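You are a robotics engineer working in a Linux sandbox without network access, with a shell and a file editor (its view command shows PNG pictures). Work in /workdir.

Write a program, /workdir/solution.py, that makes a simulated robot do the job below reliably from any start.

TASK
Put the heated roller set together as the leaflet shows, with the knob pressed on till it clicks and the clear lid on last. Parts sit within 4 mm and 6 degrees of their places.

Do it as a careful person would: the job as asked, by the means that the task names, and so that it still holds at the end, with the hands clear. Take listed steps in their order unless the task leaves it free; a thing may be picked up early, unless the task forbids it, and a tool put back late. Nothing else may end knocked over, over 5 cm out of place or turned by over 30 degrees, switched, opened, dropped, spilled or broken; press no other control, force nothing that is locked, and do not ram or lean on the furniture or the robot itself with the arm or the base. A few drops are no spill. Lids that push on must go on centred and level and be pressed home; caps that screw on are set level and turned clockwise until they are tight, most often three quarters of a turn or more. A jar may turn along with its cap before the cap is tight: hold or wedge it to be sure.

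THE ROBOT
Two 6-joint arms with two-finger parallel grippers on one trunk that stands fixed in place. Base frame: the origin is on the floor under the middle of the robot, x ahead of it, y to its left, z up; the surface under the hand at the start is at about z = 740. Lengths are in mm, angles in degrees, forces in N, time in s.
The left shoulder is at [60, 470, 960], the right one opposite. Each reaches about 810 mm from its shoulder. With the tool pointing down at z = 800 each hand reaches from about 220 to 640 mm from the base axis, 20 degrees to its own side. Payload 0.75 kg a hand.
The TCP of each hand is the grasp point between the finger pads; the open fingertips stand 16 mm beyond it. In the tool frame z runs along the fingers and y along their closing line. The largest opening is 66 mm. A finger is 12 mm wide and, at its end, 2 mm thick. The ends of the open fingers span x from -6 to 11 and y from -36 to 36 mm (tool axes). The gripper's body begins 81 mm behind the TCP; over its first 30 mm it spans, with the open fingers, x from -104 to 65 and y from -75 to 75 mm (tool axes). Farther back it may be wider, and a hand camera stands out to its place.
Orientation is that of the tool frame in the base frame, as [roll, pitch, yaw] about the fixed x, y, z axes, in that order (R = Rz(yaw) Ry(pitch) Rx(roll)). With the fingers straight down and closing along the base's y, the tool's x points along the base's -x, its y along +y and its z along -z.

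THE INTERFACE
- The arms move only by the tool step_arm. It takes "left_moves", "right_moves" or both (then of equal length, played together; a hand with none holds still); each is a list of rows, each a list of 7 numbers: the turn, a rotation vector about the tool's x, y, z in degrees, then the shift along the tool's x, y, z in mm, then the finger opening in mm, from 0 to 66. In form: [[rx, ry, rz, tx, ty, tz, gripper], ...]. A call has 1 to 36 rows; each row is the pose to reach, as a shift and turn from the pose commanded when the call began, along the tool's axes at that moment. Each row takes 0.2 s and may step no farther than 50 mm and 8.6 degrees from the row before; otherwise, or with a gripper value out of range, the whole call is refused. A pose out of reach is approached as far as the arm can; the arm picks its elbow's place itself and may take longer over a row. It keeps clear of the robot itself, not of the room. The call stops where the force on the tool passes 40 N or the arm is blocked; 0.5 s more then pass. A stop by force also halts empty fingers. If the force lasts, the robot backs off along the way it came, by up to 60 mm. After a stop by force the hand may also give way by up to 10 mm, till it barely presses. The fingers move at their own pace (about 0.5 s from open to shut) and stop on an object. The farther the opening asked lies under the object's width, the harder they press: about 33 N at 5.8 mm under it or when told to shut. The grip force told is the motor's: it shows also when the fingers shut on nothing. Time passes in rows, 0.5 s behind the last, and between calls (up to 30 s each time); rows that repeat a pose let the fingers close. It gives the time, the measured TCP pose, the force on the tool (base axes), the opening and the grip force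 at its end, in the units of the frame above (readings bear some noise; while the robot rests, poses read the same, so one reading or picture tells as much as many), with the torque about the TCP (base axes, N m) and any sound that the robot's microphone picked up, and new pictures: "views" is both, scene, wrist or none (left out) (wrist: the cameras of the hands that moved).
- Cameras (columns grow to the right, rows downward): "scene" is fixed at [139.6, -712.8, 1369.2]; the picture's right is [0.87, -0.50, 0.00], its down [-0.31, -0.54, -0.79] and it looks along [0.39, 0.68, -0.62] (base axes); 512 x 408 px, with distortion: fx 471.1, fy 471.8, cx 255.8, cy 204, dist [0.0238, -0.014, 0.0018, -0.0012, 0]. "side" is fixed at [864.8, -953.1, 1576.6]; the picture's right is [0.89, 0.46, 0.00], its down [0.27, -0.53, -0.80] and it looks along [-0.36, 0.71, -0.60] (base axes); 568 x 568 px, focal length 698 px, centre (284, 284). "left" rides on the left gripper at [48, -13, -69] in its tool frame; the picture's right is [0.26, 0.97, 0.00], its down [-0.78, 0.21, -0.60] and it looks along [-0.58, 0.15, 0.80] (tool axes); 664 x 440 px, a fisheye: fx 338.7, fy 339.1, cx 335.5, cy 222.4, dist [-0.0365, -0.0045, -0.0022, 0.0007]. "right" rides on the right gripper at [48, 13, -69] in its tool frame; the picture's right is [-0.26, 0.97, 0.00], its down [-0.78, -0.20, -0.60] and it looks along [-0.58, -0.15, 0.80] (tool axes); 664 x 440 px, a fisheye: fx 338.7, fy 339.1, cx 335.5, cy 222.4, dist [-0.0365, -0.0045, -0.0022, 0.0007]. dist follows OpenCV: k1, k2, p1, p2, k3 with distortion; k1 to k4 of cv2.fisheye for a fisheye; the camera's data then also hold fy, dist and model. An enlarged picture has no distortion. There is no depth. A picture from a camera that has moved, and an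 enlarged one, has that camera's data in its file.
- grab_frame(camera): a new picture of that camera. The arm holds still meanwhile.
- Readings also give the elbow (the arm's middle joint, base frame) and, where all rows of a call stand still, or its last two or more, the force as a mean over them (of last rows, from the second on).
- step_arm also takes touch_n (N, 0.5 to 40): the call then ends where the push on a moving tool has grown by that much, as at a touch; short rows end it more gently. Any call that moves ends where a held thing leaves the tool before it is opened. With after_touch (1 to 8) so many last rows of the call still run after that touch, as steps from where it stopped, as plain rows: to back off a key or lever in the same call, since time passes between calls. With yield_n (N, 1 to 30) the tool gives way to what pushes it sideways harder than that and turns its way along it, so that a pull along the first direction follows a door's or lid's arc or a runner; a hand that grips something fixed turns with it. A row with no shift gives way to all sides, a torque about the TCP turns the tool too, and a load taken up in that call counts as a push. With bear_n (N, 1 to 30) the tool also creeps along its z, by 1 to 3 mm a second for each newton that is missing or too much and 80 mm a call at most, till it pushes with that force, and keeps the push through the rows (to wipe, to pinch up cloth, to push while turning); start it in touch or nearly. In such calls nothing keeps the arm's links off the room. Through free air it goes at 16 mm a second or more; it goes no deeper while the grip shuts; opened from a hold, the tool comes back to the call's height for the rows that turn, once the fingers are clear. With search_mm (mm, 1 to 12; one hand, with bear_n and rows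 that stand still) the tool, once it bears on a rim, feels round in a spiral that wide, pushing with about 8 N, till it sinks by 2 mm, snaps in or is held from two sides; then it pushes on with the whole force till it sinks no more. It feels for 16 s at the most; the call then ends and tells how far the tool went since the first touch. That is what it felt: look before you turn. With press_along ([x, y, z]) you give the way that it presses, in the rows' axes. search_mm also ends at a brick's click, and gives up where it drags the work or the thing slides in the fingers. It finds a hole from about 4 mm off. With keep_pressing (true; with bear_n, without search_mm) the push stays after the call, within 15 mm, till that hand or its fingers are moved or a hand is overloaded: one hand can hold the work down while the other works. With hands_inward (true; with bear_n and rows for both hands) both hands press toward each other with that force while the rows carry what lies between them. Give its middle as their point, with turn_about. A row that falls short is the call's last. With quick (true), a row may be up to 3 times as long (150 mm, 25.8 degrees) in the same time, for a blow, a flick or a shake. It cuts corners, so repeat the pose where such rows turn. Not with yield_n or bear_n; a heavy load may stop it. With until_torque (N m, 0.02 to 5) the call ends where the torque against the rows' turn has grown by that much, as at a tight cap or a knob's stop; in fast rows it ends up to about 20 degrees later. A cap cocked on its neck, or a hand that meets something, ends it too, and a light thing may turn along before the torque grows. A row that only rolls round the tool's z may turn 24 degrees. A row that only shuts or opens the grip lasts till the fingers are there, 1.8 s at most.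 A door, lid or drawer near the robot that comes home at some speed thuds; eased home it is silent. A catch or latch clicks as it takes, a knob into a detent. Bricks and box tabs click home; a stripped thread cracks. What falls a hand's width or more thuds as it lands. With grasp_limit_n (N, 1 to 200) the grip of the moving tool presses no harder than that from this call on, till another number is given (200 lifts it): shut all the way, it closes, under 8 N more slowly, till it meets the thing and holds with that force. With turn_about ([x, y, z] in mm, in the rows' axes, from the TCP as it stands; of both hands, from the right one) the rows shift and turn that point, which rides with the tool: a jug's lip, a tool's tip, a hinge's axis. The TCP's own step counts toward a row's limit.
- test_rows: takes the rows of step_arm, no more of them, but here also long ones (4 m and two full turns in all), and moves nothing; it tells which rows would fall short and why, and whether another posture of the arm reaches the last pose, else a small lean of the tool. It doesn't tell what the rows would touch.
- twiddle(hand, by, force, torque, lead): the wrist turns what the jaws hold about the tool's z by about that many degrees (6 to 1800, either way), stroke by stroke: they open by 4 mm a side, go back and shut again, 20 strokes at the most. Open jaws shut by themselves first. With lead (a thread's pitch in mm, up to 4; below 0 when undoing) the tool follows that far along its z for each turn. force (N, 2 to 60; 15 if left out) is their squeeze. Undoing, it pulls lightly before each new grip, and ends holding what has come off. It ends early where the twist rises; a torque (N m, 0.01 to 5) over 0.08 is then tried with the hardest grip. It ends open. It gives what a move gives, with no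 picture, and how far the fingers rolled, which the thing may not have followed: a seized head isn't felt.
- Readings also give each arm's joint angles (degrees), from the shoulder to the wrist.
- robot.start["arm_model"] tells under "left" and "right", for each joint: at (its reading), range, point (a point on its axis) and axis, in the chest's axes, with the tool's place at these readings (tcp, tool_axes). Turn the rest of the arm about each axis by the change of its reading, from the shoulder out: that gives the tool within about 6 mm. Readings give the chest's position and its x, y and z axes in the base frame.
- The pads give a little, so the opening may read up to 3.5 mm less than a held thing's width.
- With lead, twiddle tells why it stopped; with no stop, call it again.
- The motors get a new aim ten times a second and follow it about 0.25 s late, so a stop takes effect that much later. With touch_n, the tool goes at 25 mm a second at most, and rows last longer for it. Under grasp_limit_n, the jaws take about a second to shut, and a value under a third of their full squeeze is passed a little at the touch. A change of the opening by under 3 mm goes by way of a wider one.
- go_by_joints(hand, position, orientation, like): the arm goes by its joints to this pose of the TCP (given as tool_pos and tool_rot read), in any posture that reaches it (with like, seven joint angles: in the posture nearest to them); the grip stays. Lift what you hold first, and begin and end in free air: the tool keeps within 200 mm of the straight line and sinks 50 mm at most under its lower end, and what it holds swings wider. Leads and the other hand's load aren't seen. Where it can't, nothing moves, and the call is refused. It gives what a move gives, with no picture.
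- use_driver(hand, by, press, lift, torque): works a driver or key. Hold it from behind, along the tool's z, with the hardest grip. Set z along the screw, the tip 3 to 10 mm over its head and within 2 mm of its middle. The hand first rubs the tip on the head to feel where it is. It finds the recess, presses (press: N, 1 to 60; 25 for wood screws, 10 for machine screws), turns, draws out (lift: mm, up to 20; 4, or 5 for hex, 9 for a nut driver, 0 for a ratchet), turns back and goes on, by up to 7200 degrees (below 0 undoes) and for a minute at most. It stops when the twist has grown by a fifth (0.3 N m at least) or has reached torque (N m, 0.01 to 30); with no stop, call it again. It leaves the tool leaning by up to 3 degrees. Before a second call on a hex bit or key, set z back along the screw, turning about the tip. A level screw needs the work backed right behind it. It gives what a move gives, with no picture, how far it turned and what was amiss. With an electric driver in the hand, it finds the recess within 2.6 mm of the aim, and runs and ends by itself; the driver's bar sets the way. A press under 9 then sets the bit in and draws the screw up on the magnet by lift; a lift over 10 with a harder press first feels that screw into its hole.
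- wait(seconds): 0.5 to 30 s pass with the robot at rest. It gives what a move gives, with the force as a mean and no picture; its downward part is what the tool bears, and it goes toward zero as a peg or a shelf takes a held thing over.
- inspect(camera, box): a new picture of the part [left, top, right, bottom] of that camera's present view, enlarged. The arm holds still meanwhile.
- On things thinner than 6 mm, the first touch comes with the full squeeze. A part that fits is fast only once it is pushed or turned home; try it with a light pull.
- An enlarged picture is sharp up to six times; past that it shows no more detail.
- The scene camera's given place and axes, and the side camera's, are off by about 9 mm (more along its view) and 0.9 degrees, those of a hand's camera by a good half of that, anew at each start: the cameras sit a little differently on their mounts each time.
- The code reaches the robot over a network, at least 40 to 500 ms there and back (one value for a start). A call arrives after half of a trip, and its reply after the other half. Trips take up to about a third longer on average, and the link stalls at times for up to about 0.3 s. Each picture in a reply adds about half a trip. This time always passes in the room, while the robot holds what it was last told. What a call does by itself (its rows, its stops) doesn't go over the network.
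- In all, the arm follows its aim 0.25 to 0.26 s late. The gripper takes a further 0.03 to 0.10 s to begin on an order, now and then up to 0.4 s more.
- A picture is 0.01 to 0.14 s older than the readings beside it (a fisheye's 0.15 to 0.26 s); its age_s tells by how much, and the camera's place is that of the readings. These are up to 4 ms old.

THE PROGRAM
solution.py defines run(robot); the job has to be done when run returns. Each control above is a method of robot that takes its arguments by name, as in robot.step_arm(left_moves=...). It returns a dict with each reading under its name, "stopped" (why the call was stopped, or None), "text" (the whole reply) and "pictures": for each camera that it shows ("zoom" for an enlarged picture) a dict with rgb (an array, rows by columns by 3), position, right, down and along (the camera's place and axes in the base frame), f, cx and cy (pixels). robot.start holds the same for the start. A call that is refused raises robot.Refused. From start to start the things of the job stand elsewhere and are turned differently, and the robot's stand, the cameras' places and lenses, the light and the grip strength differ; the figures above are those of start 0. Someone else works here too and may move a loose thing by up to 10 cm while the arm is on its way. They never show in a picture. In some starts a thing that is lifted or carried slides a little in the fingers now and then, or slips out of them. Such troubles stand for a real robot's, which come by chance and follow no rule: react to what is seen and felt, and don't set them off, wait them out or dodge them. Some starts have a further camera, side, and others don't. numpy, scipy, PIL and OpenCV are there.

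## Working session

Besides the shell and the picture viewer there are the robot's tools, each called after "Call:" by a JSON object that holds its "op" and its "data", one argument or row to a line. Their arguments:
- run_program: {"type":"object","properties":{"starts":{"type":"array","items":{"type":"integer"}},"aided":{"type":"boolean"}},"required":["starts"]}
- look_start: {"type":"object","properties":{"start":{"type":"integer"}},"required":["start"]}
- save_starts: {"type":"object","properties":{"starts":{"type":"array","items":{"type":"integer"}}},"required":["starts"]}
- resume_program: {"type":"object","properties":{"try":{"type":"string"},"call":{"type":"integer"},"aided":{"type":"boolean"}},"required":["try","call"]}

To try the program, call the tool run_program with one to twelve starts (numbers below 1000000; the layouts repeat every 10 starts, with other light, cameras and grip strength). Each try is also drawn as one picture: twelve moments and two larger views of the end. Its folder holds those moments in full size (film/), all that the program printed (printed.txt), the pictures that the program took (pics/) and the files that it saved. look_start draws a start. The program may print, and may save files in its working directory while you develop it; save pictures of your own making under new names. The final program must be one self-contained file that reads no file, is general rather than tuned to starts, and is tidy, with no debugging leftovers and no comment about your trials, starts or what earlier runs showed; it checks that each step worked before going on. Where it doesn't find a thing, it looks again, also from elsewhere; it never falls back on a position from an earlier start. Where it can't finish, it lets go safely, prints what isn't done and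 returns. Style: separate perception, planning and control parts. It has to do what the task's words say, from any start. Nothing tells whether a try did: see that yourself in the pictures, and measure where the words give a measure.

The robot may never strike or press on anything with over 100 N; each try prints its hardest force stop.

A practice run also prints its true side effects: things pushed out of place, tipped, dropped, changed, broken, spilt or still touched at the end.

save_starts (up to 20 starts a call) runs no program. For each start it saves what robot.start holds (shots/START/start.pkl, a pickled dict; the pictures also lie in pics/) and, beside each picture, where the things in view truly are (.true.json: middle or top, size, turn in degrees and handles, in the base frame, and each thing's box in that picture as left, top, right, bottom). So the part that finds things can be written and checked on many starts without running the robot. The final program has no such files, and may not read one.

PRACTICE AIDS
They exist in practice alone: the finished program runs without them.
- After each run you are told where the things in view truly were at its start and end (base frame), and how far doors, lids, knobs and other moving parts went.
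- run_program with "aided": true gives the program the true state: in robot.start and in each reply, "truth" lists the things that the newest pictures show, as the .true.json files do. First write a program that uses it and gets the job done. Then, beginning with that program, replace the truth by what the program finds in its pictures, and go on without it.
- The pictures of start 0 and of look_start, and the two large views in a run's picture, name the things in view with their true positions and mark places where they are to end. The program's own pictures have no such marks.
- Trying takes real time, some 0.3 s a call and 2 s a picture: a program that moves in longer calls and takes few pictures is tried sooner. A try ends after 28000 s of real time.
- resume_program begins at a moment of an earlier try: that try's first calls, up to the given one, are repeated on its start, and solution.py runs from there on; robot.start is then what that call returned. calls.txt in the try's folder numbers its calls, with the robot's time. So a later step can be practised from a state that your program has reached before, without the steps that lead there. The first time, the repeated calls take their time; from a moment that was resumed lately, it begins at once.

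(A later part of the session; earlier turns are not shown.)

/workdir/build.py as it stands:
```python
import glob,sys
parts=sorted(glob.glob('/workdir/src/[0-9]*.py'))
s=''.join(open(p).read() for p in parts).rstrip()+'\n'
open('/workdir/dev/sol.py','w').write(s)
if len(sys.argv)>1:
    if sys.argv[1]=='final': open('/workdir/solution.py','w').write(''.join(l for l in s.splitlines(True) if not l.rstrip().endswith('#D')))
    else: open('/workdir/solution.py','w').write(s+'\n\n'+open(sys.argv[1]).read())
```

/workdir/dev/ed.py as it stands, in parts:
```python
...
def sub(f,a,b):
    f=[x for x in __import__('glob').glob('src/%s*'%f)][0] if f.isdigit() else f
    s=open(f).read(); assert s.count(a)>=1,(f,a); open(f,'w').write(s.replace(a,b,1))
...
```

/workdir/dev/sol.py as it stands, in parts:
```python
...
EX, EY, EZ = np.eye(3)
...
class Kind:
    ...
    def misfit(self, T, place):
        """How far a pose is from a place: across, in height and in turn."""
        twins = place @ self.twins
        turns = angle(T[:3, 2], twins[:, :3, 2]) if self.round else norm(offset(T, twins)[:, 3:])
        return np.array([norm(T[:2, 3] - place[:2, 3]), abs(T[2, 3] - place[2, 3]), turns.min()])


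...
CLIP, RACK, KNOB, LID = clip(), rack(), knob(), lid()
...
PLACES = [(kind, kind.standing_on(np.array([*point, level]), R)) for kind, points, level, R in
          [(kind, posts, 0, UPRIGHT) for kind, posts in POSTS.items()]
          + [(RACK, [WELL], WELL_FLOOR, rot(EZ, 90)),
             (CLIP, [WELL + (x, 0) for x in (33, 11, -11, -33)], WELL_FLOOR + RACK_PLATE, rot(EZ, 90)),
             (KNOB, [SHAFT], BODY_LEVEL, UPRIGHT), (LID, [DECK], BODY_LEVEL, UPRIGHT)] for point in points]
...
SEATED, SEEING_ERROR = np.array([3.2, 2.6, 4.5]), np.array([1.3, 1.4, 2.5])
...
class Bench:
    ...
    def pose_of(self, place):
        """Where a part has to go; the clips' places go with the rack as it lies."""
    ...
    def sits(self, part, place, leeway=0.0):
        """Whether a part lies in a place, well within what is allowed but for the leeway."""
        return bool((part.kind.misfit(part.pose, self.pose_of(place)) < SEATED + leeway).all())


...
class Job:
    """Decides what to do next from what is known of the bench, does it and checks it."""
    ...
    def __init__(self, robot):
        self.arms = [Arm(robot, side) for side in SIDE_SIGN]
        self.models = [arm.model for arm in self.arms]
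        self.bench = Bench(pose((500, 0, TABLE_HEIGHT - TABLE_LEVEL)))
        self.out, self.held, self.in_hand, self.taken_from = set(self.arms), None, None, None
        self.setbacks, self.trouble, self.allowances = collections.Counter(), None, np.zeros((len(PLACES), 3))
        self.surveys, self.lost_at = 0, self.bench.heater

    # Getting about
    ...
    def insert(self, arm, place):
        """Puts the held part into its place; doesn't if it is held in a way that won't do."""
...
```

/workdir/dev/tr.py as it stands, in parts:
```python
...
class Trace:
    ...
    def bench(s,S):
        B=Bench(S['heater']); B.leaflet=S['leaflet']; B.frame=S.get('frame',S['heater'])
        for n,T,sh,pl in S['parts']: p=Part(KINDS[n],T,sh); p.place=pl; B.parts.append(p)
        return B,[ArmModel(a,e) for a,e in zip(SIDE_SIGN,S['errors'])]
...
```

```bash
cd /workdir; for d in runs/02[0-9]_start*; do [ -f $d/log.txt ] && awk -v D=$d '/plan 10 rack.*direct/{on=1; s=""} on&&/ at 0| at -3|WIGGLE|JAM|left/{sub(/^\[[^]]*\] +/,""); s=s" | "$0} on&&/plan 11|plan 12|plan 13|plan 14|SETBACK/{print D, s; on=0}' $d/log.txt; done | sed 's/ \+/ /g' | cut -c1-420
```

```text
runs/020_start20 | at 0 [ 0.5 -0.5 0.4 -0.1 -0. -0.2] | left [0.6 0.5 0.2] 0.91
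runs/020_start25 | at 0 [ 2. 1.7 7.7 0.6 -0.7 0.1] | WIGGLE [ 0.5 -0.6 2.5 -0. -0.1 0.1] | at 0 [ 0.4 -0.5 0.4 -0.1 -0.1 0.1] | left [0.6 0.4 0.2] 0.87
runs/020_start30 | at 0 [ 1.5 -0. 6.1 -0.2 -0.3 -0.1] | WIGGLE [ 2.1 0.9 7.2 -0. -0.5 0.2] | WIGGLE [ 4.3 0.3 6.7 0.2 -0.6 -0. ] | WIGGLE [ 3.7 0.1 6.2 0.1 -0.5 0. ] | at 0 [ 4.2 -0.1 5.7 0.2 -0.6 -0.1] | at -3 [ 4.5 -0.1 2.9 0.2 -0.7 -0.2] | JAM 2.9 | at 0 [-0.5 -0.8 0.2 0.1 0. -0.1] | left [1.5 1. 0.3] 0.92
runs/020_start31 | pick rack at [394 35 761] left lean 46 [ 0. 0.3 -1.3 1. -0.5 0.1] 0.86 | at 0 [-0.6 -1.5 4. 0. 0.1 -0.1] | at 0 [-0.7 -1. 0.3 -0.1 -0.3 -0.3] | left [0.8 0.9 0.9] 0.85
runs/020_start32 | pick rack at [341 158 761] left lean 38 [ 0.5 -1.1 1.1 0.7 0. -0.1] 0.92 | at 0 [ 2.2 -1.9 7. -0.6 -0.8 0.1] | WIGGLE [ 2.2 -2. 6.5 -0.2 -0.5 -0.4] | WIGGLE [-0.3 -2.3 0.8 -0.2 0.2 -0.1] | left [2.3 0.2 1.1] 0.90
runs/020_start33 | at 0 [ 0.2 -0.3 0.1 0.3 -0.1 0.1] | left [1.1 0.7 0.6] 0.90
runs/020_start34 | at 0 [ 0.9 -0.1 0.6 -0.1 0.2 0. ] | left [0.5 1. 0.5] 0.86
runs/020_start35 | at 0 [ 1.6 -0.3 5.6 0.1 -0.3 -0.2] | WIGGLE [ 1.3 -0.3 4.9 0.2 -0.5 -0.2] | WIGGLE [ 1.2 0. 4.6 -0.2 -0.2 -0. ] | WIGGLE [ 0.7 0.1 0.3 0.1 0.1 -0.1] | left [0.5 0.8 0.6] 0.90
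runs/021_start22 | pick rack at [341 157 761] left lean 39 [-0.5 0.3 0.2 -6.9 1.1 -0.1] 0.97 | at 0 [-1.2 -1.3 1.7 0.1 0.1 -0.1] | left [1.3 0.9 1.1] 0.93
runs/021_start23 | at 0 [-0.1 -0.5 0.4 0. 0.1 -0.2] | left [0.9 0.6 0.6] 0.98
runs/021_start36 | at 0 [ 0.3 -0.3 5.1 -0.2 -0.1 0. ] | WIGGLE [ 0.3 -0.2 4.7 -0.1 0. 0.1] | WIGGLE [ 0.2 0.1 3.7 -0.1 -0.1 -0.1] | at 0 [ 0.1 -0.4 2.9 -0.3 -0.2 -0. ] | WIGGLE [ 0.5 -0.1 2.6 -0.2 -0.2 -0.3] | at -3 [ 1.1 0. 2.9 -0.1 -0.3 -0.2] | JAM 2.9 | at 0 [ 1.1 0.3 7.2 -0. -0.2 -0.2] | WIGGLE [ 1.9 1.1 7.5 0.1 -0.3 0.2] | WIGGLE [ 2.1 1. 7.6 0. -0.4 0.2] | WIGGLE [ 2.8 1.1 7.5 0.1 -0.6 0.2] | JAM 7.5 | at 0 [ 2
runs/021_start37 | at 0 [ 1.4 -0. 5.8 -0.2 -0.4 0.3] | WIGGLE [ 0.1 -0.2 1.5 -0.3 0. 0. ] | left [0.7 0.7 0.8] 0.91
runs/021_start38 | at 0 [-0.3 -1.2 0.6 0.2 -0.1 -0.3] | left [1.6 0.8 0.9] 0.95
runs/021_start39 | pick rack at [383 65 760] left lean 51 [-0.6 -0.7 0.7 -1.3 0.4 0.1] 0.96 | at 0 [ 0.1 -1.4 5.7 -0.4 -0.3 -0.2] | WIGGLE [-1.6 -2.2 0.7 -0.2 -0.1 -0.1] | left [1.8 0.6 1.2] 0.95
runs/021_start40 | at 0 [ 0.7 -0.2 4.9 0.1 -0.4 -0.1] | WIGGLE [ 0.3 -0.2 4.2 -0.1 -0.3 -0.3] | WIGGLE [-0.3 0.1 2. -0.2 -0.1 -0.1] | left [0.8 0.9 0.8] 0.91
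runs/021_start41 | pick rack at [394 35 761] left lean 45 [-1.9 -4.5 -0.8 0.1 -0.2 0.1] 0.82 | at 0 [-0.3 -0.9 2. 0. 0.3 -0.2] | left [1.3 0.8 0.6] 0.96
runs/022_start0 
runs/022_start1 | at 0 [12.3 10.9 63.1 2.2 -5.4 0.8] | WIGGLE [ 2. 1.2 63.8 0. -1. 0.3] | WIGGLE [ 1.3 0.3 63.5 -0.2 -1. 0.2] | WIGGLE [ 0.9 0.3 63.5 -0.1 -0.7 0.1] | JAM 63.5
runs/022_start1 
runs/022_start1 
runs/022_start1 
runs/022_start2 | pick rack at [325 168 760] left lean 50 [ 0.6 -1.4 -0.7 3.3 0.1 1.5] 0.97
runs/022_start4 | at 0 [ 1.1 -0.1 5.6 -0. -0.3 0.1] | WIGGLE [ 1.6 -0. 5.6 0.2 -0.5 0.2] | WIGGLE [ 0.9 -0.1 0. 0. 0.1 -0.1] | left [0.5 0.1 0.7] 0.93
runs/022_start7 | at 0 [ 2.6 6.6 14.6 1.4 -1.2 0.3] | WIGGLE [-0.8 3.7 14.8 0.2 -0.4 0.5] | WIGGLE [-1.2 3.8 14.1 0.6 -0.3 0.1] | WIGGLE [ 1.4 5.3 13.8 1. -0.6 0.3] | JAM 13.8
runs/022_start9 | pick rack at [384 65 761] left lean 57 [-0.8 -0.1 -0.6 -1.9 0.2 0.1] 0.93
runs/023_start10 
runs/023_start11 | at 0 [ 0.8 -0.6 4.6 -0.1 -0.4 -0.3] | WIGGLE [ 0.5 -0.5 4.1 -0.4 -0.6 -0. ] | WIGGLE [ 0.3 -0.5 0.4 0.1 -0. -0.1] | left [0.6 0.1 1. ] 0.94
runs/023_start12 | pick rack at [341 158 761] left lean 37 [ 0. -1. -0.5 -1.5 -1.1 0.3] 0.97 | at 0 [ 0.2 -0.8 4. -0. -0.1 -0. ] | WIGGLE [-0. -1.5 -0.2 0.1 -0.3 -0.7] | left [1.3 0. 0.7] 0.97
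runs/023_start13 | at 0 [ 0.9 0.1 5.3 0.4 -0. -0.1] | WIGGLE [-0.8 -0.8 0.9 -0.4 -0.1 0.2] | left [2. 0.4 1.3] 0.91
runs/023_start16 
runs/023_start18 
runs/023_start18 | at 0 [ 1.3 -0.1 5.5 0.2 -0.6 -0.1] | WIGGLE [ 0.4 -0.4 0.8 -0.5 -0.3 0.4] | left [1.4 0.2 1.3] 0.92
runs/024_start10 
runs/024_start10 | at 0 [ 1. -0.2 4.8 0. -0.3 -0. ] | WIGGLE [ 0.9 0.1 4.4 -0.2 -0.4 0. ] | WIGGLE [ 0.7 0.2 3.9 0. -0.4 -0.1] | WIGGLE [ 0.6 0.2 1.1 -0.1 -0.1 -0.1] | left [1. 0. 0.9] 0.94
runs/026_start44 | at 0 [-0.5 -1.1 0.4 -0.2 0.2 -0. ] | left [0.9 0.2 1. ] 0.92
runs/026_start45 | at 0 [ 1.4 1.5 6.6 0.4 -0.5 0. ] | WIGGLE [ 1.6 1.6 6.6 0.5 -0.6 -0.2] | WIGGLE [ 1.6 2.1 6.9 0.4 -0.5 0.1] | WIGGLE [ 2.1 2.9 6.7 0.7 -0.7 0.3] | JAM 6.7 | at 0 [ 0.3 -0.5 0.6 -0. 0. 0.1] | left [0.8 0.2 1.4] 0.94
runs/026_start46 | at 0 [ 1.4 0.3 5.2 0.1 -0.3 0.1] | WIGGLE [ 2.7 0.3 5.6 0.1 -0.4 0. ] | WIGGLE [ 1.2 -0.2 4.5 0.2 -0.3 -0.1] | WIGGLE [ 0.5 -0.2 -0.9 0. 0. -0.2] | left [0.7 0.3 0.8] 0.97
runs/026_start47 | at 0 [-0.7 -0.1 -0. 0.1 -0. 0.2] | left [1.5 0.2 0.8] 0.92
runs/026_start48 | at 0 [ 1.1 0.7 6.5 -0. -0.2 -0. ] | WIGGLE [ 3.1 0.3 7.1 0. -0.5 -0. ] | WIGGLE [ 0.2 -0.1 0.8 -0.2 -0.1 -0.2] | left [1.1 0.3 1.1] 0.92
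runs/026_start49 | pick rack at [384 65 760] left lean 57 [-0.7 -0.1 0.2 -1.5 0.6 0.3] 0.92 | at 0 [-1.4 -1.4 0.1 0.2 0.3 -0.3] | left [0.8 0. 1.6] 0.92
runs/026_start50 | at 0 [ 0.6 -0.6 4.4 -0. -0.1 0. ] | WIGGLE [ 0.1 -0.4 -0.1 -0.2 0. -0.1] | left [0.6 0.3 0.5] 0.87
runs/026_start51 | at 0 [ 0.7 0.3 6. 0. -0.3 -0.2] | WIGGLE [ 2.8 -0.2 6.2 -0.1 -0.6 0. ] | WIGGLE [ 3.6 -0.1 5.7 0.2 -0.7 -0.1] | WIGGLE [ 4.4 -0.3 5.2 0.1 -0.7 -0.2] | at 0 [ 4.1 -0.4 5. 0.1 -0.7 -0.1] | at -3 [ 4. -0.3 4.7 0.1 -0.9 -0. ] | JAM 4.7 | at 0 [ 1.4 -0.1 6.1 -0.1 -0.6 -0.2] | WIGGLE [ 3.2 -0.2 6. 0.1 -0.5 0. ] | WIGGLE [ 4. -0.4 5.4 0.2 -0.6 -0.1] | WIGGLE [ 4.2 -0.5 5.2 0.2 -0.6 -0. ] | at 0 [ 4. -0.5 
runs/026_start52 | pick rack at [341 158 760] left lean 38 [ 0.9 -0.3 0.8 -1.2 -0. 0. ] 0.97 | at 0 [-0.9 -0.9 2.7 -0.1 0.1 -0.2] | at 0 [ 0.3 -0.7 1.3 0. -0.2 -0. ] | left [0.7 0.1 1. ] 0.97
runs/026_start53 | at 0 [ 0.5 -0.4 -0.2 -0.2 -0. -0. ] | left [2.1 0.1 0.9] 0.92
runs/029_start54 | at 0 [ 0.7 -1.5 1.4 -0.1 -0.1 0.3] | left [1.9 0.2 1. ] 0.93
runs/029_start55 | at 0 [-0.3 -0.4 0.2 -0.2 0.2 -0.1] | left [0.7 0.2 0.8] 0.94
runs/029_start56 | at 0 [ 0.5 -0.1 0.8 -0. -0. 0. ] | left [0.8 0.3 0.8] 0.93
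runs/029_start65 | at 0 [ 1.6 -0.2 5.4 0.3 -0.4 -0.2] | WIGGLE [ 1.2 -0.2 4.2 0.3 -0.5 -0.1] | WIGGLE [ 0.2 -0.4 0.1 0. -0.2 -0.3] | left [1. 0.2 0.9] 0.91
runs/029_start75 | at 0 [ 0.2 -0.2 0.1 -0. 0.1 -0. ] | left [0.9 0.3 0.9] 0.94
runs/029_start85 | at 0 [ 3.5 -0.1 5.2 0.2 -0.7 -0. ] | WIGGLE [ 3.4 -0.3 4.8 0.2 -0.5 0.2] | WIGGLE [ 3.5 -0.1 4.8 0.3 -0.6 -0. ] | WIGGLE [ 4.7 -0.1 4.9 0.2 -0.7 0.1] | at 0 [ 3.8 -0.5 4.8 0.3 -0.7 -0.1] | at -3 [ 3.8 -0.3 3.7 0.3 -0.9 0. ] | left [1.7 3. 2.5] 0.75 | left again [4.3 2.8 4.6] 0.76
```

```bash
cd /workdir; cat dev/dbg.py; ls runs/029_start85 | grep -v "^p[0-9]*.jpg"; sed -n 118,132p src/50_scene.py; cat dev/ed.py
```

```text
# ---- development harness ----
import pickle,glob,os,sys,builtins,copy,time,re
np.set_printoptions(suppress=True,precision=1,linewidth=200)
_LOG=open('log.txt','w'); _PICS=[]; _CALLS=[]; _STATES={}; _J=[]
KINDS={x.name:x for x in (LARGE,MEDIUM,SMALL,CLIP,RACK,KNOB,LID)}
def log(*a):
    builtins.print('[%d p%d]'%(len(_CALLS),len(_PICS)),*a,file=_LOG,flush=True)
def print(*a):
    log(*a)
class _Robot:
    def __init__(s,r): s._r=r; s.start=r.start; s.Refused=r.Refused
    def __getattr__(s,n):
        f=getattr(s._r,n)
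        def g(**k):
            x=f(**k); _CALLS.append((n,{a:b for a,b in k.items()},{a:b for a,b in x.items() if a!='pictures'}))
            t=[l for l in x.get('text','').split('\n') if re.search('sound|heard|click|thud|stop',l,re.I)]
            if t: log('TEXT',' | '.join(t)[:400])
            return x
        return g
_pi=Picture.__init__
def _pinit(s,data,model,joints,opening):
    _pi(s,data,model,joints,opening)
    if not _J: return
    j=_J[0]; n=len(_PICS); cv2.imwrite('p%03d.jpg'%n,np.asarray(data['rgb'])[...,::-1],[1,97,cv2.IMWRITE_JPEG_SAMPLING_FACTOR,cv2.IMWRITE_JPEG_SAMPLING_FACTOR_444])
    _PICS.append(dict(data={a:b for a,b in data.items() if a!='rgb'},side=model.side,joints=joints,opening=opening,call=len(_CALLS),state=_state(j)))
Picture.__init__=_pinit
def _state(j):
    return copy.deepcopy(dict(errors=[m.errors for m in j.models],lag=[(a.lag.weights,a.lag.doubt) for a in j.arms],aim=[(a.aim,a.aim_known,a.opening) for a in j.arms],
        heater=j.bench.heater,frame=j.bench.frame,leaflet=j.bench.leaflet,parts=[(p.kind.name,p.pose,p.share,p.place) for p in j.bench.parts],out=[a.side for a in j.out],
        held=j.bench.parts.index(j.held) if j.held in j.bench.parts else None,in_hand=j.in_hand,call=len(_CALLS),clock=_CALLS[-1][2].get('clock',-1) if _CALLS else 0))
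def _restore(j,S):
    for a,e,l,m in zip(j.arms,S['errors'],S['lag'],S['aim']):
        a.model.correct(e); a.lag.weights,a.lag.doubt=l; a.aim,a.aim_known,a.opening=m
    j.bench.heater,j.bench.leaflet=S['heater'],S['leaflet']; j.bench.parts=[]; j.bench.frame=S.get('frame',S['heater'])
    for n,T,s,pl in S['parts']: p=Part(KINDS[n],T,s); p.place=pl; j.bench.parts.append(p)
    j.out={a for a in j.arms if a.side in S['out']}; j.held=None if S['held'] is None else j.bench.parts[S['held']]; j.in_hand=S['in_hand']
_ji=Job.__init__
def _jinit(s,robot): _ji(s,robot); _J.append(s)
Job.__init__=_jinit
_gb=Job.get_bearings
def _get(s):
    st=s.arms[0].robot.start
    if st['clock']>0:
        best=None
        for f in glob.glob('/workdir/runs/*_start%s*/states.pkl'%re.search(r'start(\d+)',os.getcwd()).group(1)):
            for S in [p['state'] for p in pickle.load(open(f.replace('states','trace'),'rb'))['pics']]+list(pickle.load(open(f,'rb')).values()):
                if abs(S['clock']-st['clock'])<0.02: best=S
        _restore(s,best); log('resumed',best['call']); return
    _gb(s)
    log('heater',s.bench.heater[:3,3],heading(s.bench.heater[:3,0]).round(1),[m.errors for m in s.models])
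    log('; '.join('%s t%.0f %.2f'%(p,angle(p.pose[:3,2],EZ),p.share) for p in s.bench.parts))
Job.get_bearings=_get
_pk=Job.pick
def _pick(s,*a):
    _STATES[len(_CALLS)]=_state(s); return _pk(s,*a)
Job.pick=_pick
_run=run
def run(robot):
    t0=time.time()
    try: _run(_Robot(robot))
    except BaseException:
        import traceback; log(traceback.format_exc()); raise
    finally:
        pickle.dump(_STATES,open('states.pkl','wb')); pickle.dump(dict(pics=_PICS,calls=_CALLS,end=_state(_J[0])),open('trace.pkl','wb')); log('real %.0f s'%(time.time()-t0))
        L=open('log.txt').read(); builtins.print('setbacks',L.count('SETBACK'),'jams',L.count('JAM'),L.split('\n')[-3][-90:],L.split('\n')[-2])
calls.txt
film
film.png
log.txt
pics
printed.txt
solution.py
states.pkl
trace.pkl
    while len(chosen) < count and worth.max() > 0.15:
        chosen.append(worth.argmax())
        worth = worth * ramp(angle(sights, sights[chosen[-1]]), 0.1, 20)
    return [pictures[k] for k in chosen]


ANYHOW, LOOSE, IN_PLACE = (10, 10, 10, 20, 20, 20), (10, 10, 4, 10, 10, 20), (2, 2, 2, 3, 3, 4)
SEATED, SEEING_ERROR = np.array([3.2, 2.6, 4.5]), np.array([1.3, 1.4, 2.5])


def best_fit(kind, starts, pictures, spread):
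    """The pose, of those reached from these starts, that fits best; and the share of its outline that does."""
    fits = sorted((fit_pose(kind.features, T, pictures, (10, 6, 4), spread) for T in starts), key=lambda fit: -fit[1])
    finer = (fit_pose(kind.features, T, pictures, (5, 3, 2, 1.5), spread) for T, _ in fits[:3])
    return max(finer, key=lambda fit: fit[1])
import os; os.chdir('/workdir')
def sub(f,a,b):
    f=[x for x in __import__('glob').glob('src/%s*'%f)][0] if f.isdigit() else f
    s=open(f).read(); assert s.count(a)>=1,(f,a); open(f,'w').write(s.replace(a,b,1))
def cut(f,a,b,new):
    f=[x for x in __import__('glob').glob('src/%s*'%f)][0] if f.isdigit() else f
    s=open(f).read(); i=s.index(a); j=s.index(b,i) if b else len(s); open(f,'w').write(s[:i]+new+s[j:])
```

```bash
cd /workdir/dev; OMP_NUM_THREADS=1 python3 tr.py 029 85 126n 128n 130n 132n
```

```text
(no output)
```

View /workdir/dev/m.png

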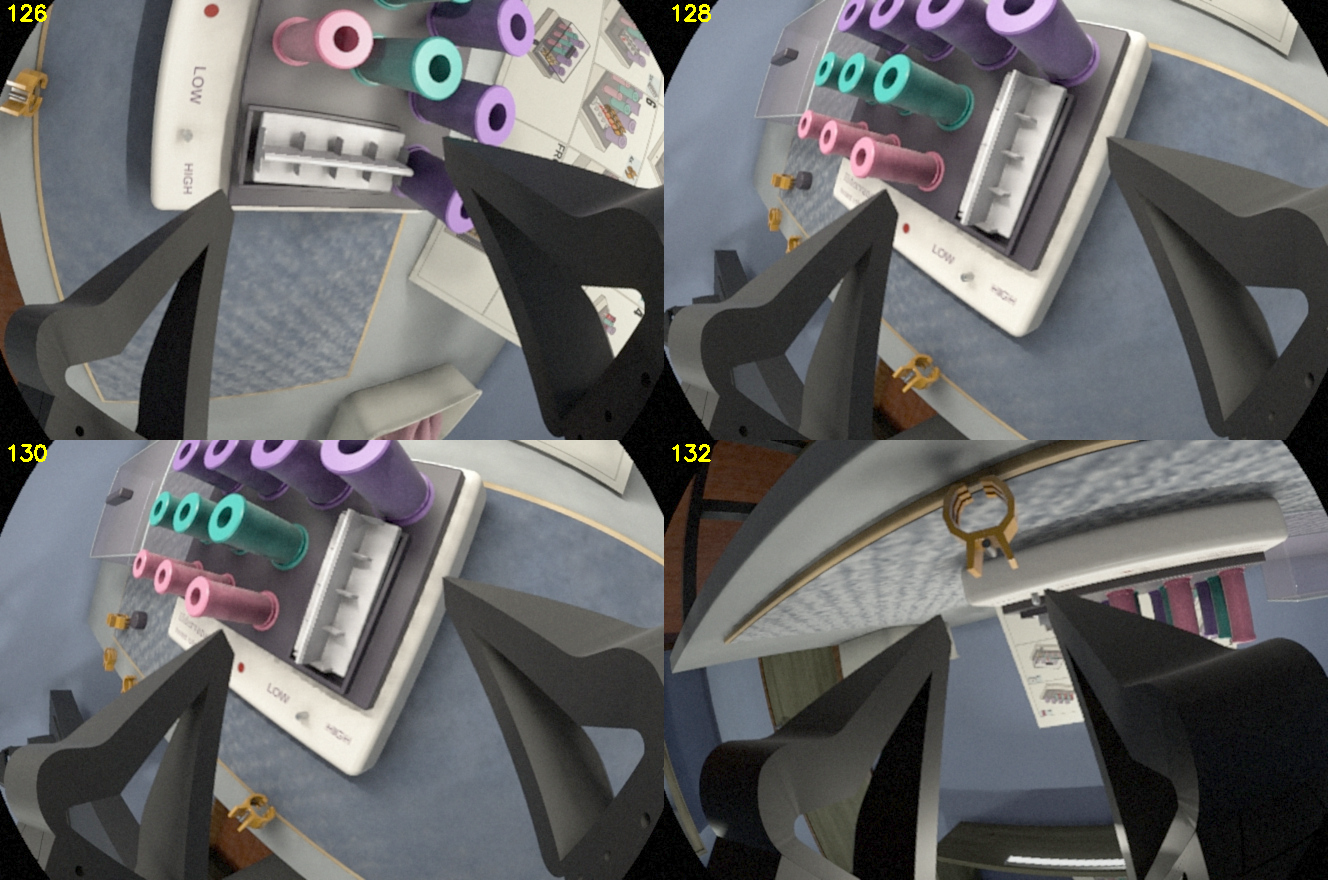

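```bash
cd /workdir; python3 - <<'E'
import sys; sys.path.insert(0,'/workdir/dev')
from ed import *
sub('50',"SEATED, SEEING_ERROR = np.array([3.2, 2.6, 4.5]), np.array([1.3, 1.4, 2.5])\n",
"SEATED, SEEING_ERROR = np.array([3.2, 2.6, 4.5]), np.array([1.3, 1.4, 2.5])\nRACK_SEATED = np.array([3.4, 2.0, 3.0])  # the clips won't go on while an end of it rests on the well's rim\n")
sub('50',"        return bool((part.kind.misfit(part.pose, self.pose_of(place)) < SEATED + leeway).all())",
"        limits = RACK_SEATED if part.kind is RACK else SEATED + leeway\n        return bool((part.kind.misfit(part.pose, self.pose_of(place)) < limits).all())")
sub('80',"""        self.setbacks, self.trouble, self.allowances = collections.Counter(), None, np.zeros((len(PLACES), 3))
        self.surveys, self.lost_at = 0, self.bench.heater
""","""        self.setbacks, self.trouble, self.surveys, self.lost_at = collections.Counter(), None, 0, self.bench.heater
        # A push makes the arm give way outward, so the rack is aimed a little short of its well.
        self.allowances = np.outer([kind is RACK for kind, _ in PLACES], -1.3 * EX)
""")
E
cat dev/dbg.py > dev/dbgrack.py; cat >> dev/dbgrack.py <<'E'
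_np=Job.next_place
def _next(s):
    p=_np(s)
    return None if p is None or PLACES[p][0] is CLIP else p
Job.next_place=_next
E
python3 build.py dev/dbgrack.py; for r in 026_start51 026_start46 026_start48 029_start65 026_start45 026_start50 029_start85; do echo $r $(grep "plan 10 rack.*direct" runs/$r/log.txt | tail -1); done
```

```text
026_start51 [350 p97] plan 10 rack at [394 35 762] 1.5 direct
026_start46 [390 p97] plan 10 rack at [344 14 760] 0.5 direct
026_start48 [372 p94] plan 10 rack at [371 -58 761] 0.4 direct
029_start65 [359 p88] plan 10 rack at [ 451 -157 760] 0.4 direct
026_start45 [461 p115] plan 10 rack at [ 451 -157 760] 0.4 direct
026_start50 [364 p97] plan 10 rack at [ 402 -106 761] 0.4 direct
029_start85 [421 p122] plan 10 rack at [ 451 -157 760] 0.4 direct
```

Call:
{"op": "resume_program", "data": {
  "try": "026_start51",
  "call": 350
}}

```text
start 51: the program ran to its end; ended at 806 s after 18 calls; force stops 0; side effects: none; picture: runs/030_start51/film.png
truly, at the start (base frame, mm): large hair roller middle [726.0, -199.0, 758.0], turned -92.0 degrees; large hair roller middle [366.0, -304.0, 779.0], turned -31.0 degrees; large hair roller middle [600.0, -100.0, 779.0], turned 134.0 degrees; large hair roller middle [399.0, -125.0, 779.0], turned -85.0 degrees; medium hair roller middle [426.0, -352.0, 771.0], turned -17.0 degrees; medium hair roller middle [613.0, -371.0, 771.0], turned 151.0 degrees; medium hair roller middle [584.0, -296.0, 779.0], turned 22.0 degrees; small hair roller middle [306.0, -101.0, 752.0], turned -87.0 degrees; small hair roller middle [368.0, -366.0, 771.0], turned 24.0 degrees; small hair roller middle [444.0, -249.0, 779.0], turned 7.0 degrees; clip rack middle [397.0, 36.0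, 761.0], turned 165.0 degrees; claw clip middle [374.0, 137.0, 767.0], turned -107.0 degrees; claw clip middle [307.0, -18.0, 749.0], turned 91.0 degrees; claw clip middle [310.0, 127.0, 759.0], turned 67.0 degrees; claw clip middle [321.0, 296.0, 759.0], turned -11.0 degrees; clear heater lid middle [550.0, 375.0, 800.0], turned -64.0 degrees
truly, at the end (base frame, mm): large hair roller middle [620.0, 156.0, 824.0], turned -70.0 degrees; large hair roller middle [620.0, 39.0, 824.0], turned 44.0 degrees; large hair roller middle [620.0, 98.0, 824.0], turned -91.0 degrees; large hair roller middle [619.0, -19.0, 824.0], turned -115.0 degrees; medium hair roller middle [568.0, 52.0, 824.0], turned -78.0 degrees; medium hair roller middle [568.0, 157.0, 824.0], turned 166.0 degrees; medium hair roller middle [567.0, 105.0, 824.0], turned 82.0 degrees; small hair roller middle [517.0, 105.0, 824.0], turned 125.0 degrees; small hair roller middle [517.0, 158.0, 824.0], turned 38.0 degrees; small hair roller middle [518.0, 52.0, 824.0], turned -37.0 degrees; clip rack middle [545.0, -12.0, 806.0], turned 90.0 degrees; claw clip middle [374.0, 137.0, 767.0], turned -107.0 degrees; claw clip middle [307.0, -18.0, 749.0], turned 91.0 degrees; claw clip middle [310.0, 127.0, 759.0], turned 67.0 degrees; claw clip middle [321.0, 296.0, 759.0], turned -11.0 degrees; clear heater lid middle [550.0, 375.0, 800.0], turned -64.0 degrees
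setbacks 0 jams 0 [18 p4] Not in place: 4 x clip, 1 x knob, 1 x lid. Last trouble: None. [18 p4] real 39 s
```

Call:
{"op": "resume_program", "data": {
  "try": "029_start85",
  "call": 421
}}

```text
start 85: the program ran to its end; ended at 912 s after 18 calls; force stops 0; side effects: none; picture: runs/031_start85/film.png
truly, at the start (base frame, mm): large hair roller middle [699.0, -237.0, 779.0], turned -14.0 degrees; large hair roller middle [352.0, -172.0, 771.0], turned 122.0 degrees; large hair roller middle [522.0, -439.0, 771.0], turned 4.0 degrees; large hair roller middle [417.0, -91.0, 779.0], turned -52.0 degrees; medium hair roller middle [403.0, -399.0, 771.0], turned 134.0 degrees; medium hair roller middle [667.0, -161.0, 779.0], turned 52.0 degrees; medium hair roller middle [561.0, -253.0, 779.0], turned 142.0 degrees; small hair roller middle [539.0, -157.0, 779.0], turned 131.0 degrees; small hair roller middle [479.0, -369.0, 779.0], turned -59.0 degrees; small hair roller middle [424.0, 110.0, 779.0], turned 123.0 degrees; clip rack middle [387.0, 172.0, 761.0], turned -96.0 degrees; claw clip middle [443.0, 343.0, 767.0], turned 93.0 degrees; claw clip middle [355.0, 280.0, 749.0], turned -107.0 degrees; claw clip middle [354.0, 395.0, 749.0], turned -90.0 degrees; claw clip middle [392.0, -34.0, 767.0], turned -108.0 degrees; clear heater lid middle [627.0, 309.0, 800.0], turned 100.0 degrees
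truly, at the end (base frame, mm): large hair roller middle [670.0, 106.0, 824.0], turned 104.0 degrees; large hair roller middle [670.0, 47.0, 824.0], turned 163.0 degrees; large hair roller middle [671.0, -68.0, 824.0], turned -69.0 degrees; large hair roller middle [670.0, -12.0, 824.0], turned -95.0 degrees; medium hair roller middle [616.0, 55.0, 824.0], turned -179.0 degrees; medium hair roller middle [616.0, 108.0, 824.0], turned 98.0 degrees; medium hair roller middle [618.0, 2.0, 824.0], turned 97.0 degrees; small hair roller middle [567.0, 55.0, 824.0], turned 56.0 degrees; small hair roller middle [567.0, 108.0, 824.0], turned -28.0 degrees; small hair roller middle [567.0, 2.0, 824.0], turned -148.0 degrees; clip rack middle [595.0, -61.0, 806.0], turned -90.0 degrees; claw clip middle [443.0, 343.0, 767.0], turned 93.0 degrees; claw clip middle [355.0, 280.0, 749.0], turned -107.0 degrees; claw clip middle [354.0, 395.0, 749.0], turned -90.0 degrees; claw clip middle [392.0, -34.0, 767.0], turned -108.0 degrees; clear heater lid middle [627.0, 309.0, 800.0], turned 100.0 degrees
setbacks 0 jams 0 [18 p4] Not in place: 4 x clip, 1 x knob, 1 x lid. Last trouble: None. [18 p4] real 33 s
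```

Call:
{"op": "resume_program", "data": {
  "try": "026_start46",
  "call": 390
}}

```text
start 46: the program ran to its end; ended at 806 s after 20 calls; force stops 0; side effects: none; picture: runs/032_start46/film.png
truly, at the start (base frame, mm): large hair roller middle [596.0, -99.0, 779.0], turned 159.0 degrees; large hair roller middle [466.0, -189.0, 779.0], turned 179.0 degrees; large hair roller middle [550.0, -351.0, 771.0], turned -153.0 degrees; large hair roller middle [634.0, -373.0, 758.0], turned 4.0 degrees; medium hair roller middle [483.0, -261.0, 779.0], turned 106.0 degrees; medium hair roller middle [501.0, -423.0, 771.0], turned -129.0 degrees; medium hair roller middle [639.0, -154.0, 779.0], turned 22.0 degrees; small hair roller middle [580.0, -214.0, 779.0], turned -84.0 degrees; small hair roller middle [391.0, -146.0, 779.0], turned 32.0 degrees; small hair roller middle [384.0, -67.0, 779.0], turned -165.0 degrees; clip rack middle [338.0, 11.0, 761.0], turned -124.0 degrees; claw clip middle [378.0, 174.0, 767.0], turned -14.0 degrees; claw clip middle [386.0, 257.0, 767.0], turned 22.0 degrees; claw clip middle [341.0, 96.0, 767.0], turned -145.0 degrees; claw clip middle [318.0, 156.0, 759.0], turned -1.0 degrees; clear heater lid middle [536.0, 386.0, 800.0], turned -75.0 degrees
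truly, at the end (base frame, mm): large hair roller middle [620.0, 97.0, 824.0], turned -95.0 degrees; large hair roller middle [620.0, 39.0, 824.0], turned 180.0 degrees; large hair roller middle [620.0, -19.0, 824.0], turned -47.0 degrees; large hair roller middle [620.0, 155.0, 824.0], turned 53.0 degrees; medium hair roller middle [567.0, 106.0, 824.0], turned 150.0 degrees; medium hair roller middle [568.0, 53.0, 824.0], turned -144.0 degrees; medium hair roller middle [567.0, 158.0, 824.0], turned 112.0 degrees; small hair roller middle [517.0, 158.0, 824.0], turned -68.0 degrees; small hair roller middle [517.0, 106.0, 824.0], turned 78.0 degrees; small hair roller middle [517.0, 53.0, 824.0], turned -150.0 degrees; clip rack middle [545.0, -11.0, 806.0], turned 90.0 degrees; claw clip middle [378.0, 174.0, 767.0], turned -14.0 degrees; claw clip middle [386.0, 257.0, 767.0], turned 22.0 degrees; claw clip middle [341.0, 96.0, 767.0], turned -145.0 degrees; claw clip middle [318.0, 156.0, 759.0], turned -1.0 degrees; clear heater lid middle [536.0, 386.0, 800.0], turned -75.0 degrees
setbacks 0 jams 0 [20 p4] Not in place: 4 x clip, 1 x knob, 1 x lid. Last trouble: None. [20 p4] real 34 s
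```

```bash
cd /workdir; for r in 030_start51 031_start85 032_start46; do echo $r; cat runs/$r/log.txt | cut -c1-150; done
```

```text
030_start51
[0 p0] resumed 350
[0 p0] plan 10 rack at [394  35 762] 1.5 direct
[3 p1] pick rack at [394  35 762] right lean 51 [-0.4 -0.3 -0.5  0.5  2.5 -0.1] 0.91
[6 p1]   width 2.8 [-0.1  0.8 -0.5 -0.   0.3 -0.1]
[8 p2]   hold [-0.4  0.4  0.9 -0.1  0.4  0.7] 0.78 w 2.8
[11 p3]   hold [ 0.6  0.3 -0.6 -0.4  0.1 -0.1] 0.80 w 2.8
[11 p3]   heater [-0.   0.2 -0.1  0.   0.1 -0.1]
[13 p3]   over [-0.  -0.   0.1 -0.   0.1 -0.1] 58.0
[14 p3]   at 0 [ 0.1 -0.5  0.4 -0.  -0.  -0.3]
[17 p4]   heater [0.3 0.1 0.1 0.  0.1 0.2]
[17 p4]   left [1.8 0.3 1.2] 0.94
[18 p4] Not in place: 4 x clip, 1 x knob, 1 x lid. Last trouble: None.
[18 p4] real 39 s
031_start85
[0 p0] resumed 421
[0 p0] plan 10 rack at [ 451 -157  760] 0.4 direct
[3 p1] pick rack at [ 451 -157  760] right lean 45 [-1.6  2.4  1.  -2.   0.7 -0.6] 0.89
[6 p1]   width 3.1 [ 0.5 -0.3 -0.3  0.  -0.1 -0.1]
[8 p2]       [ 2.7 -4.5  0.1 -0.3  0.7  0. ] 0.55 -> 0.82
[8 p2]   hold [ 1.8 -0.3 -2.1 -0.8 -1.5  0.9] 0.82 w 2.7
[11 p3]   hold [ 0.3  0.  -0.  -0.4 -0.1  0.2] 0.83 w 2.7
[11 p3]   heater [-0.1 -0.3  0.2 -0.   0.   0. ]
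[13 p3]   over [ 0.2  0.4 -0.3 -0.2  0.2  0.1] 50.0
[14 p3]   at 0 [ 0.8 -0.4  0.2 -0.2  0.3 -0.1]
[17 p4]   heater [0.2 0.1 0.2 0.1 0.  0.2]
[17 p4]   left [1.2 0.  1. ] 0.91
[18 p4] Not in place: 4 x clip, 1 x knob, 1 x lid. Last trouble: None.
[18 p4] real 33 s
032_start46
[0 p0] resumed 390
[0 p0] plan 10 rack at [344  14 760] 0.5 direct
[3 p1] pick rack at [344  14 760] right lean 38 [-0.6 -0.9  0.2 -1.9  0.6 -0.1] 0.97
[6 p1]   width 3.0 [-0.7  1.3 -0.4  0.1 -0.  -0.1]
[8 p2]   hold [-0.6 -0.5  1.3 -0.5 -0.7 -0.2] 0.83 w 3.0
[11 p3]   hold [ 0.5 -0.  -0.1 -0.3  0.3  0.3] 0.87 w 3.0
[11 p3]   heater [-0.1  0.2  0.4  0.   0.  -0.1]
[15 p3]   over [ 0.4 -0.2  0.2 -0.3 -0.2  0.3] 48.0
[16 p3]   at 0 [ 1.5 -0.3  2.  -0.1 -0.3  0.1]
[19 p4]   heater [ 0.7  0.8  0.5  0.1 -0.   0. ]
[19 p4]   left [1.1 0.3 1.2] 0.90
[20 p4] Not in place: 4 x clip, 1 x knob, 1 x lid. Last trouble: None.
[20 p4] real 34 s
```

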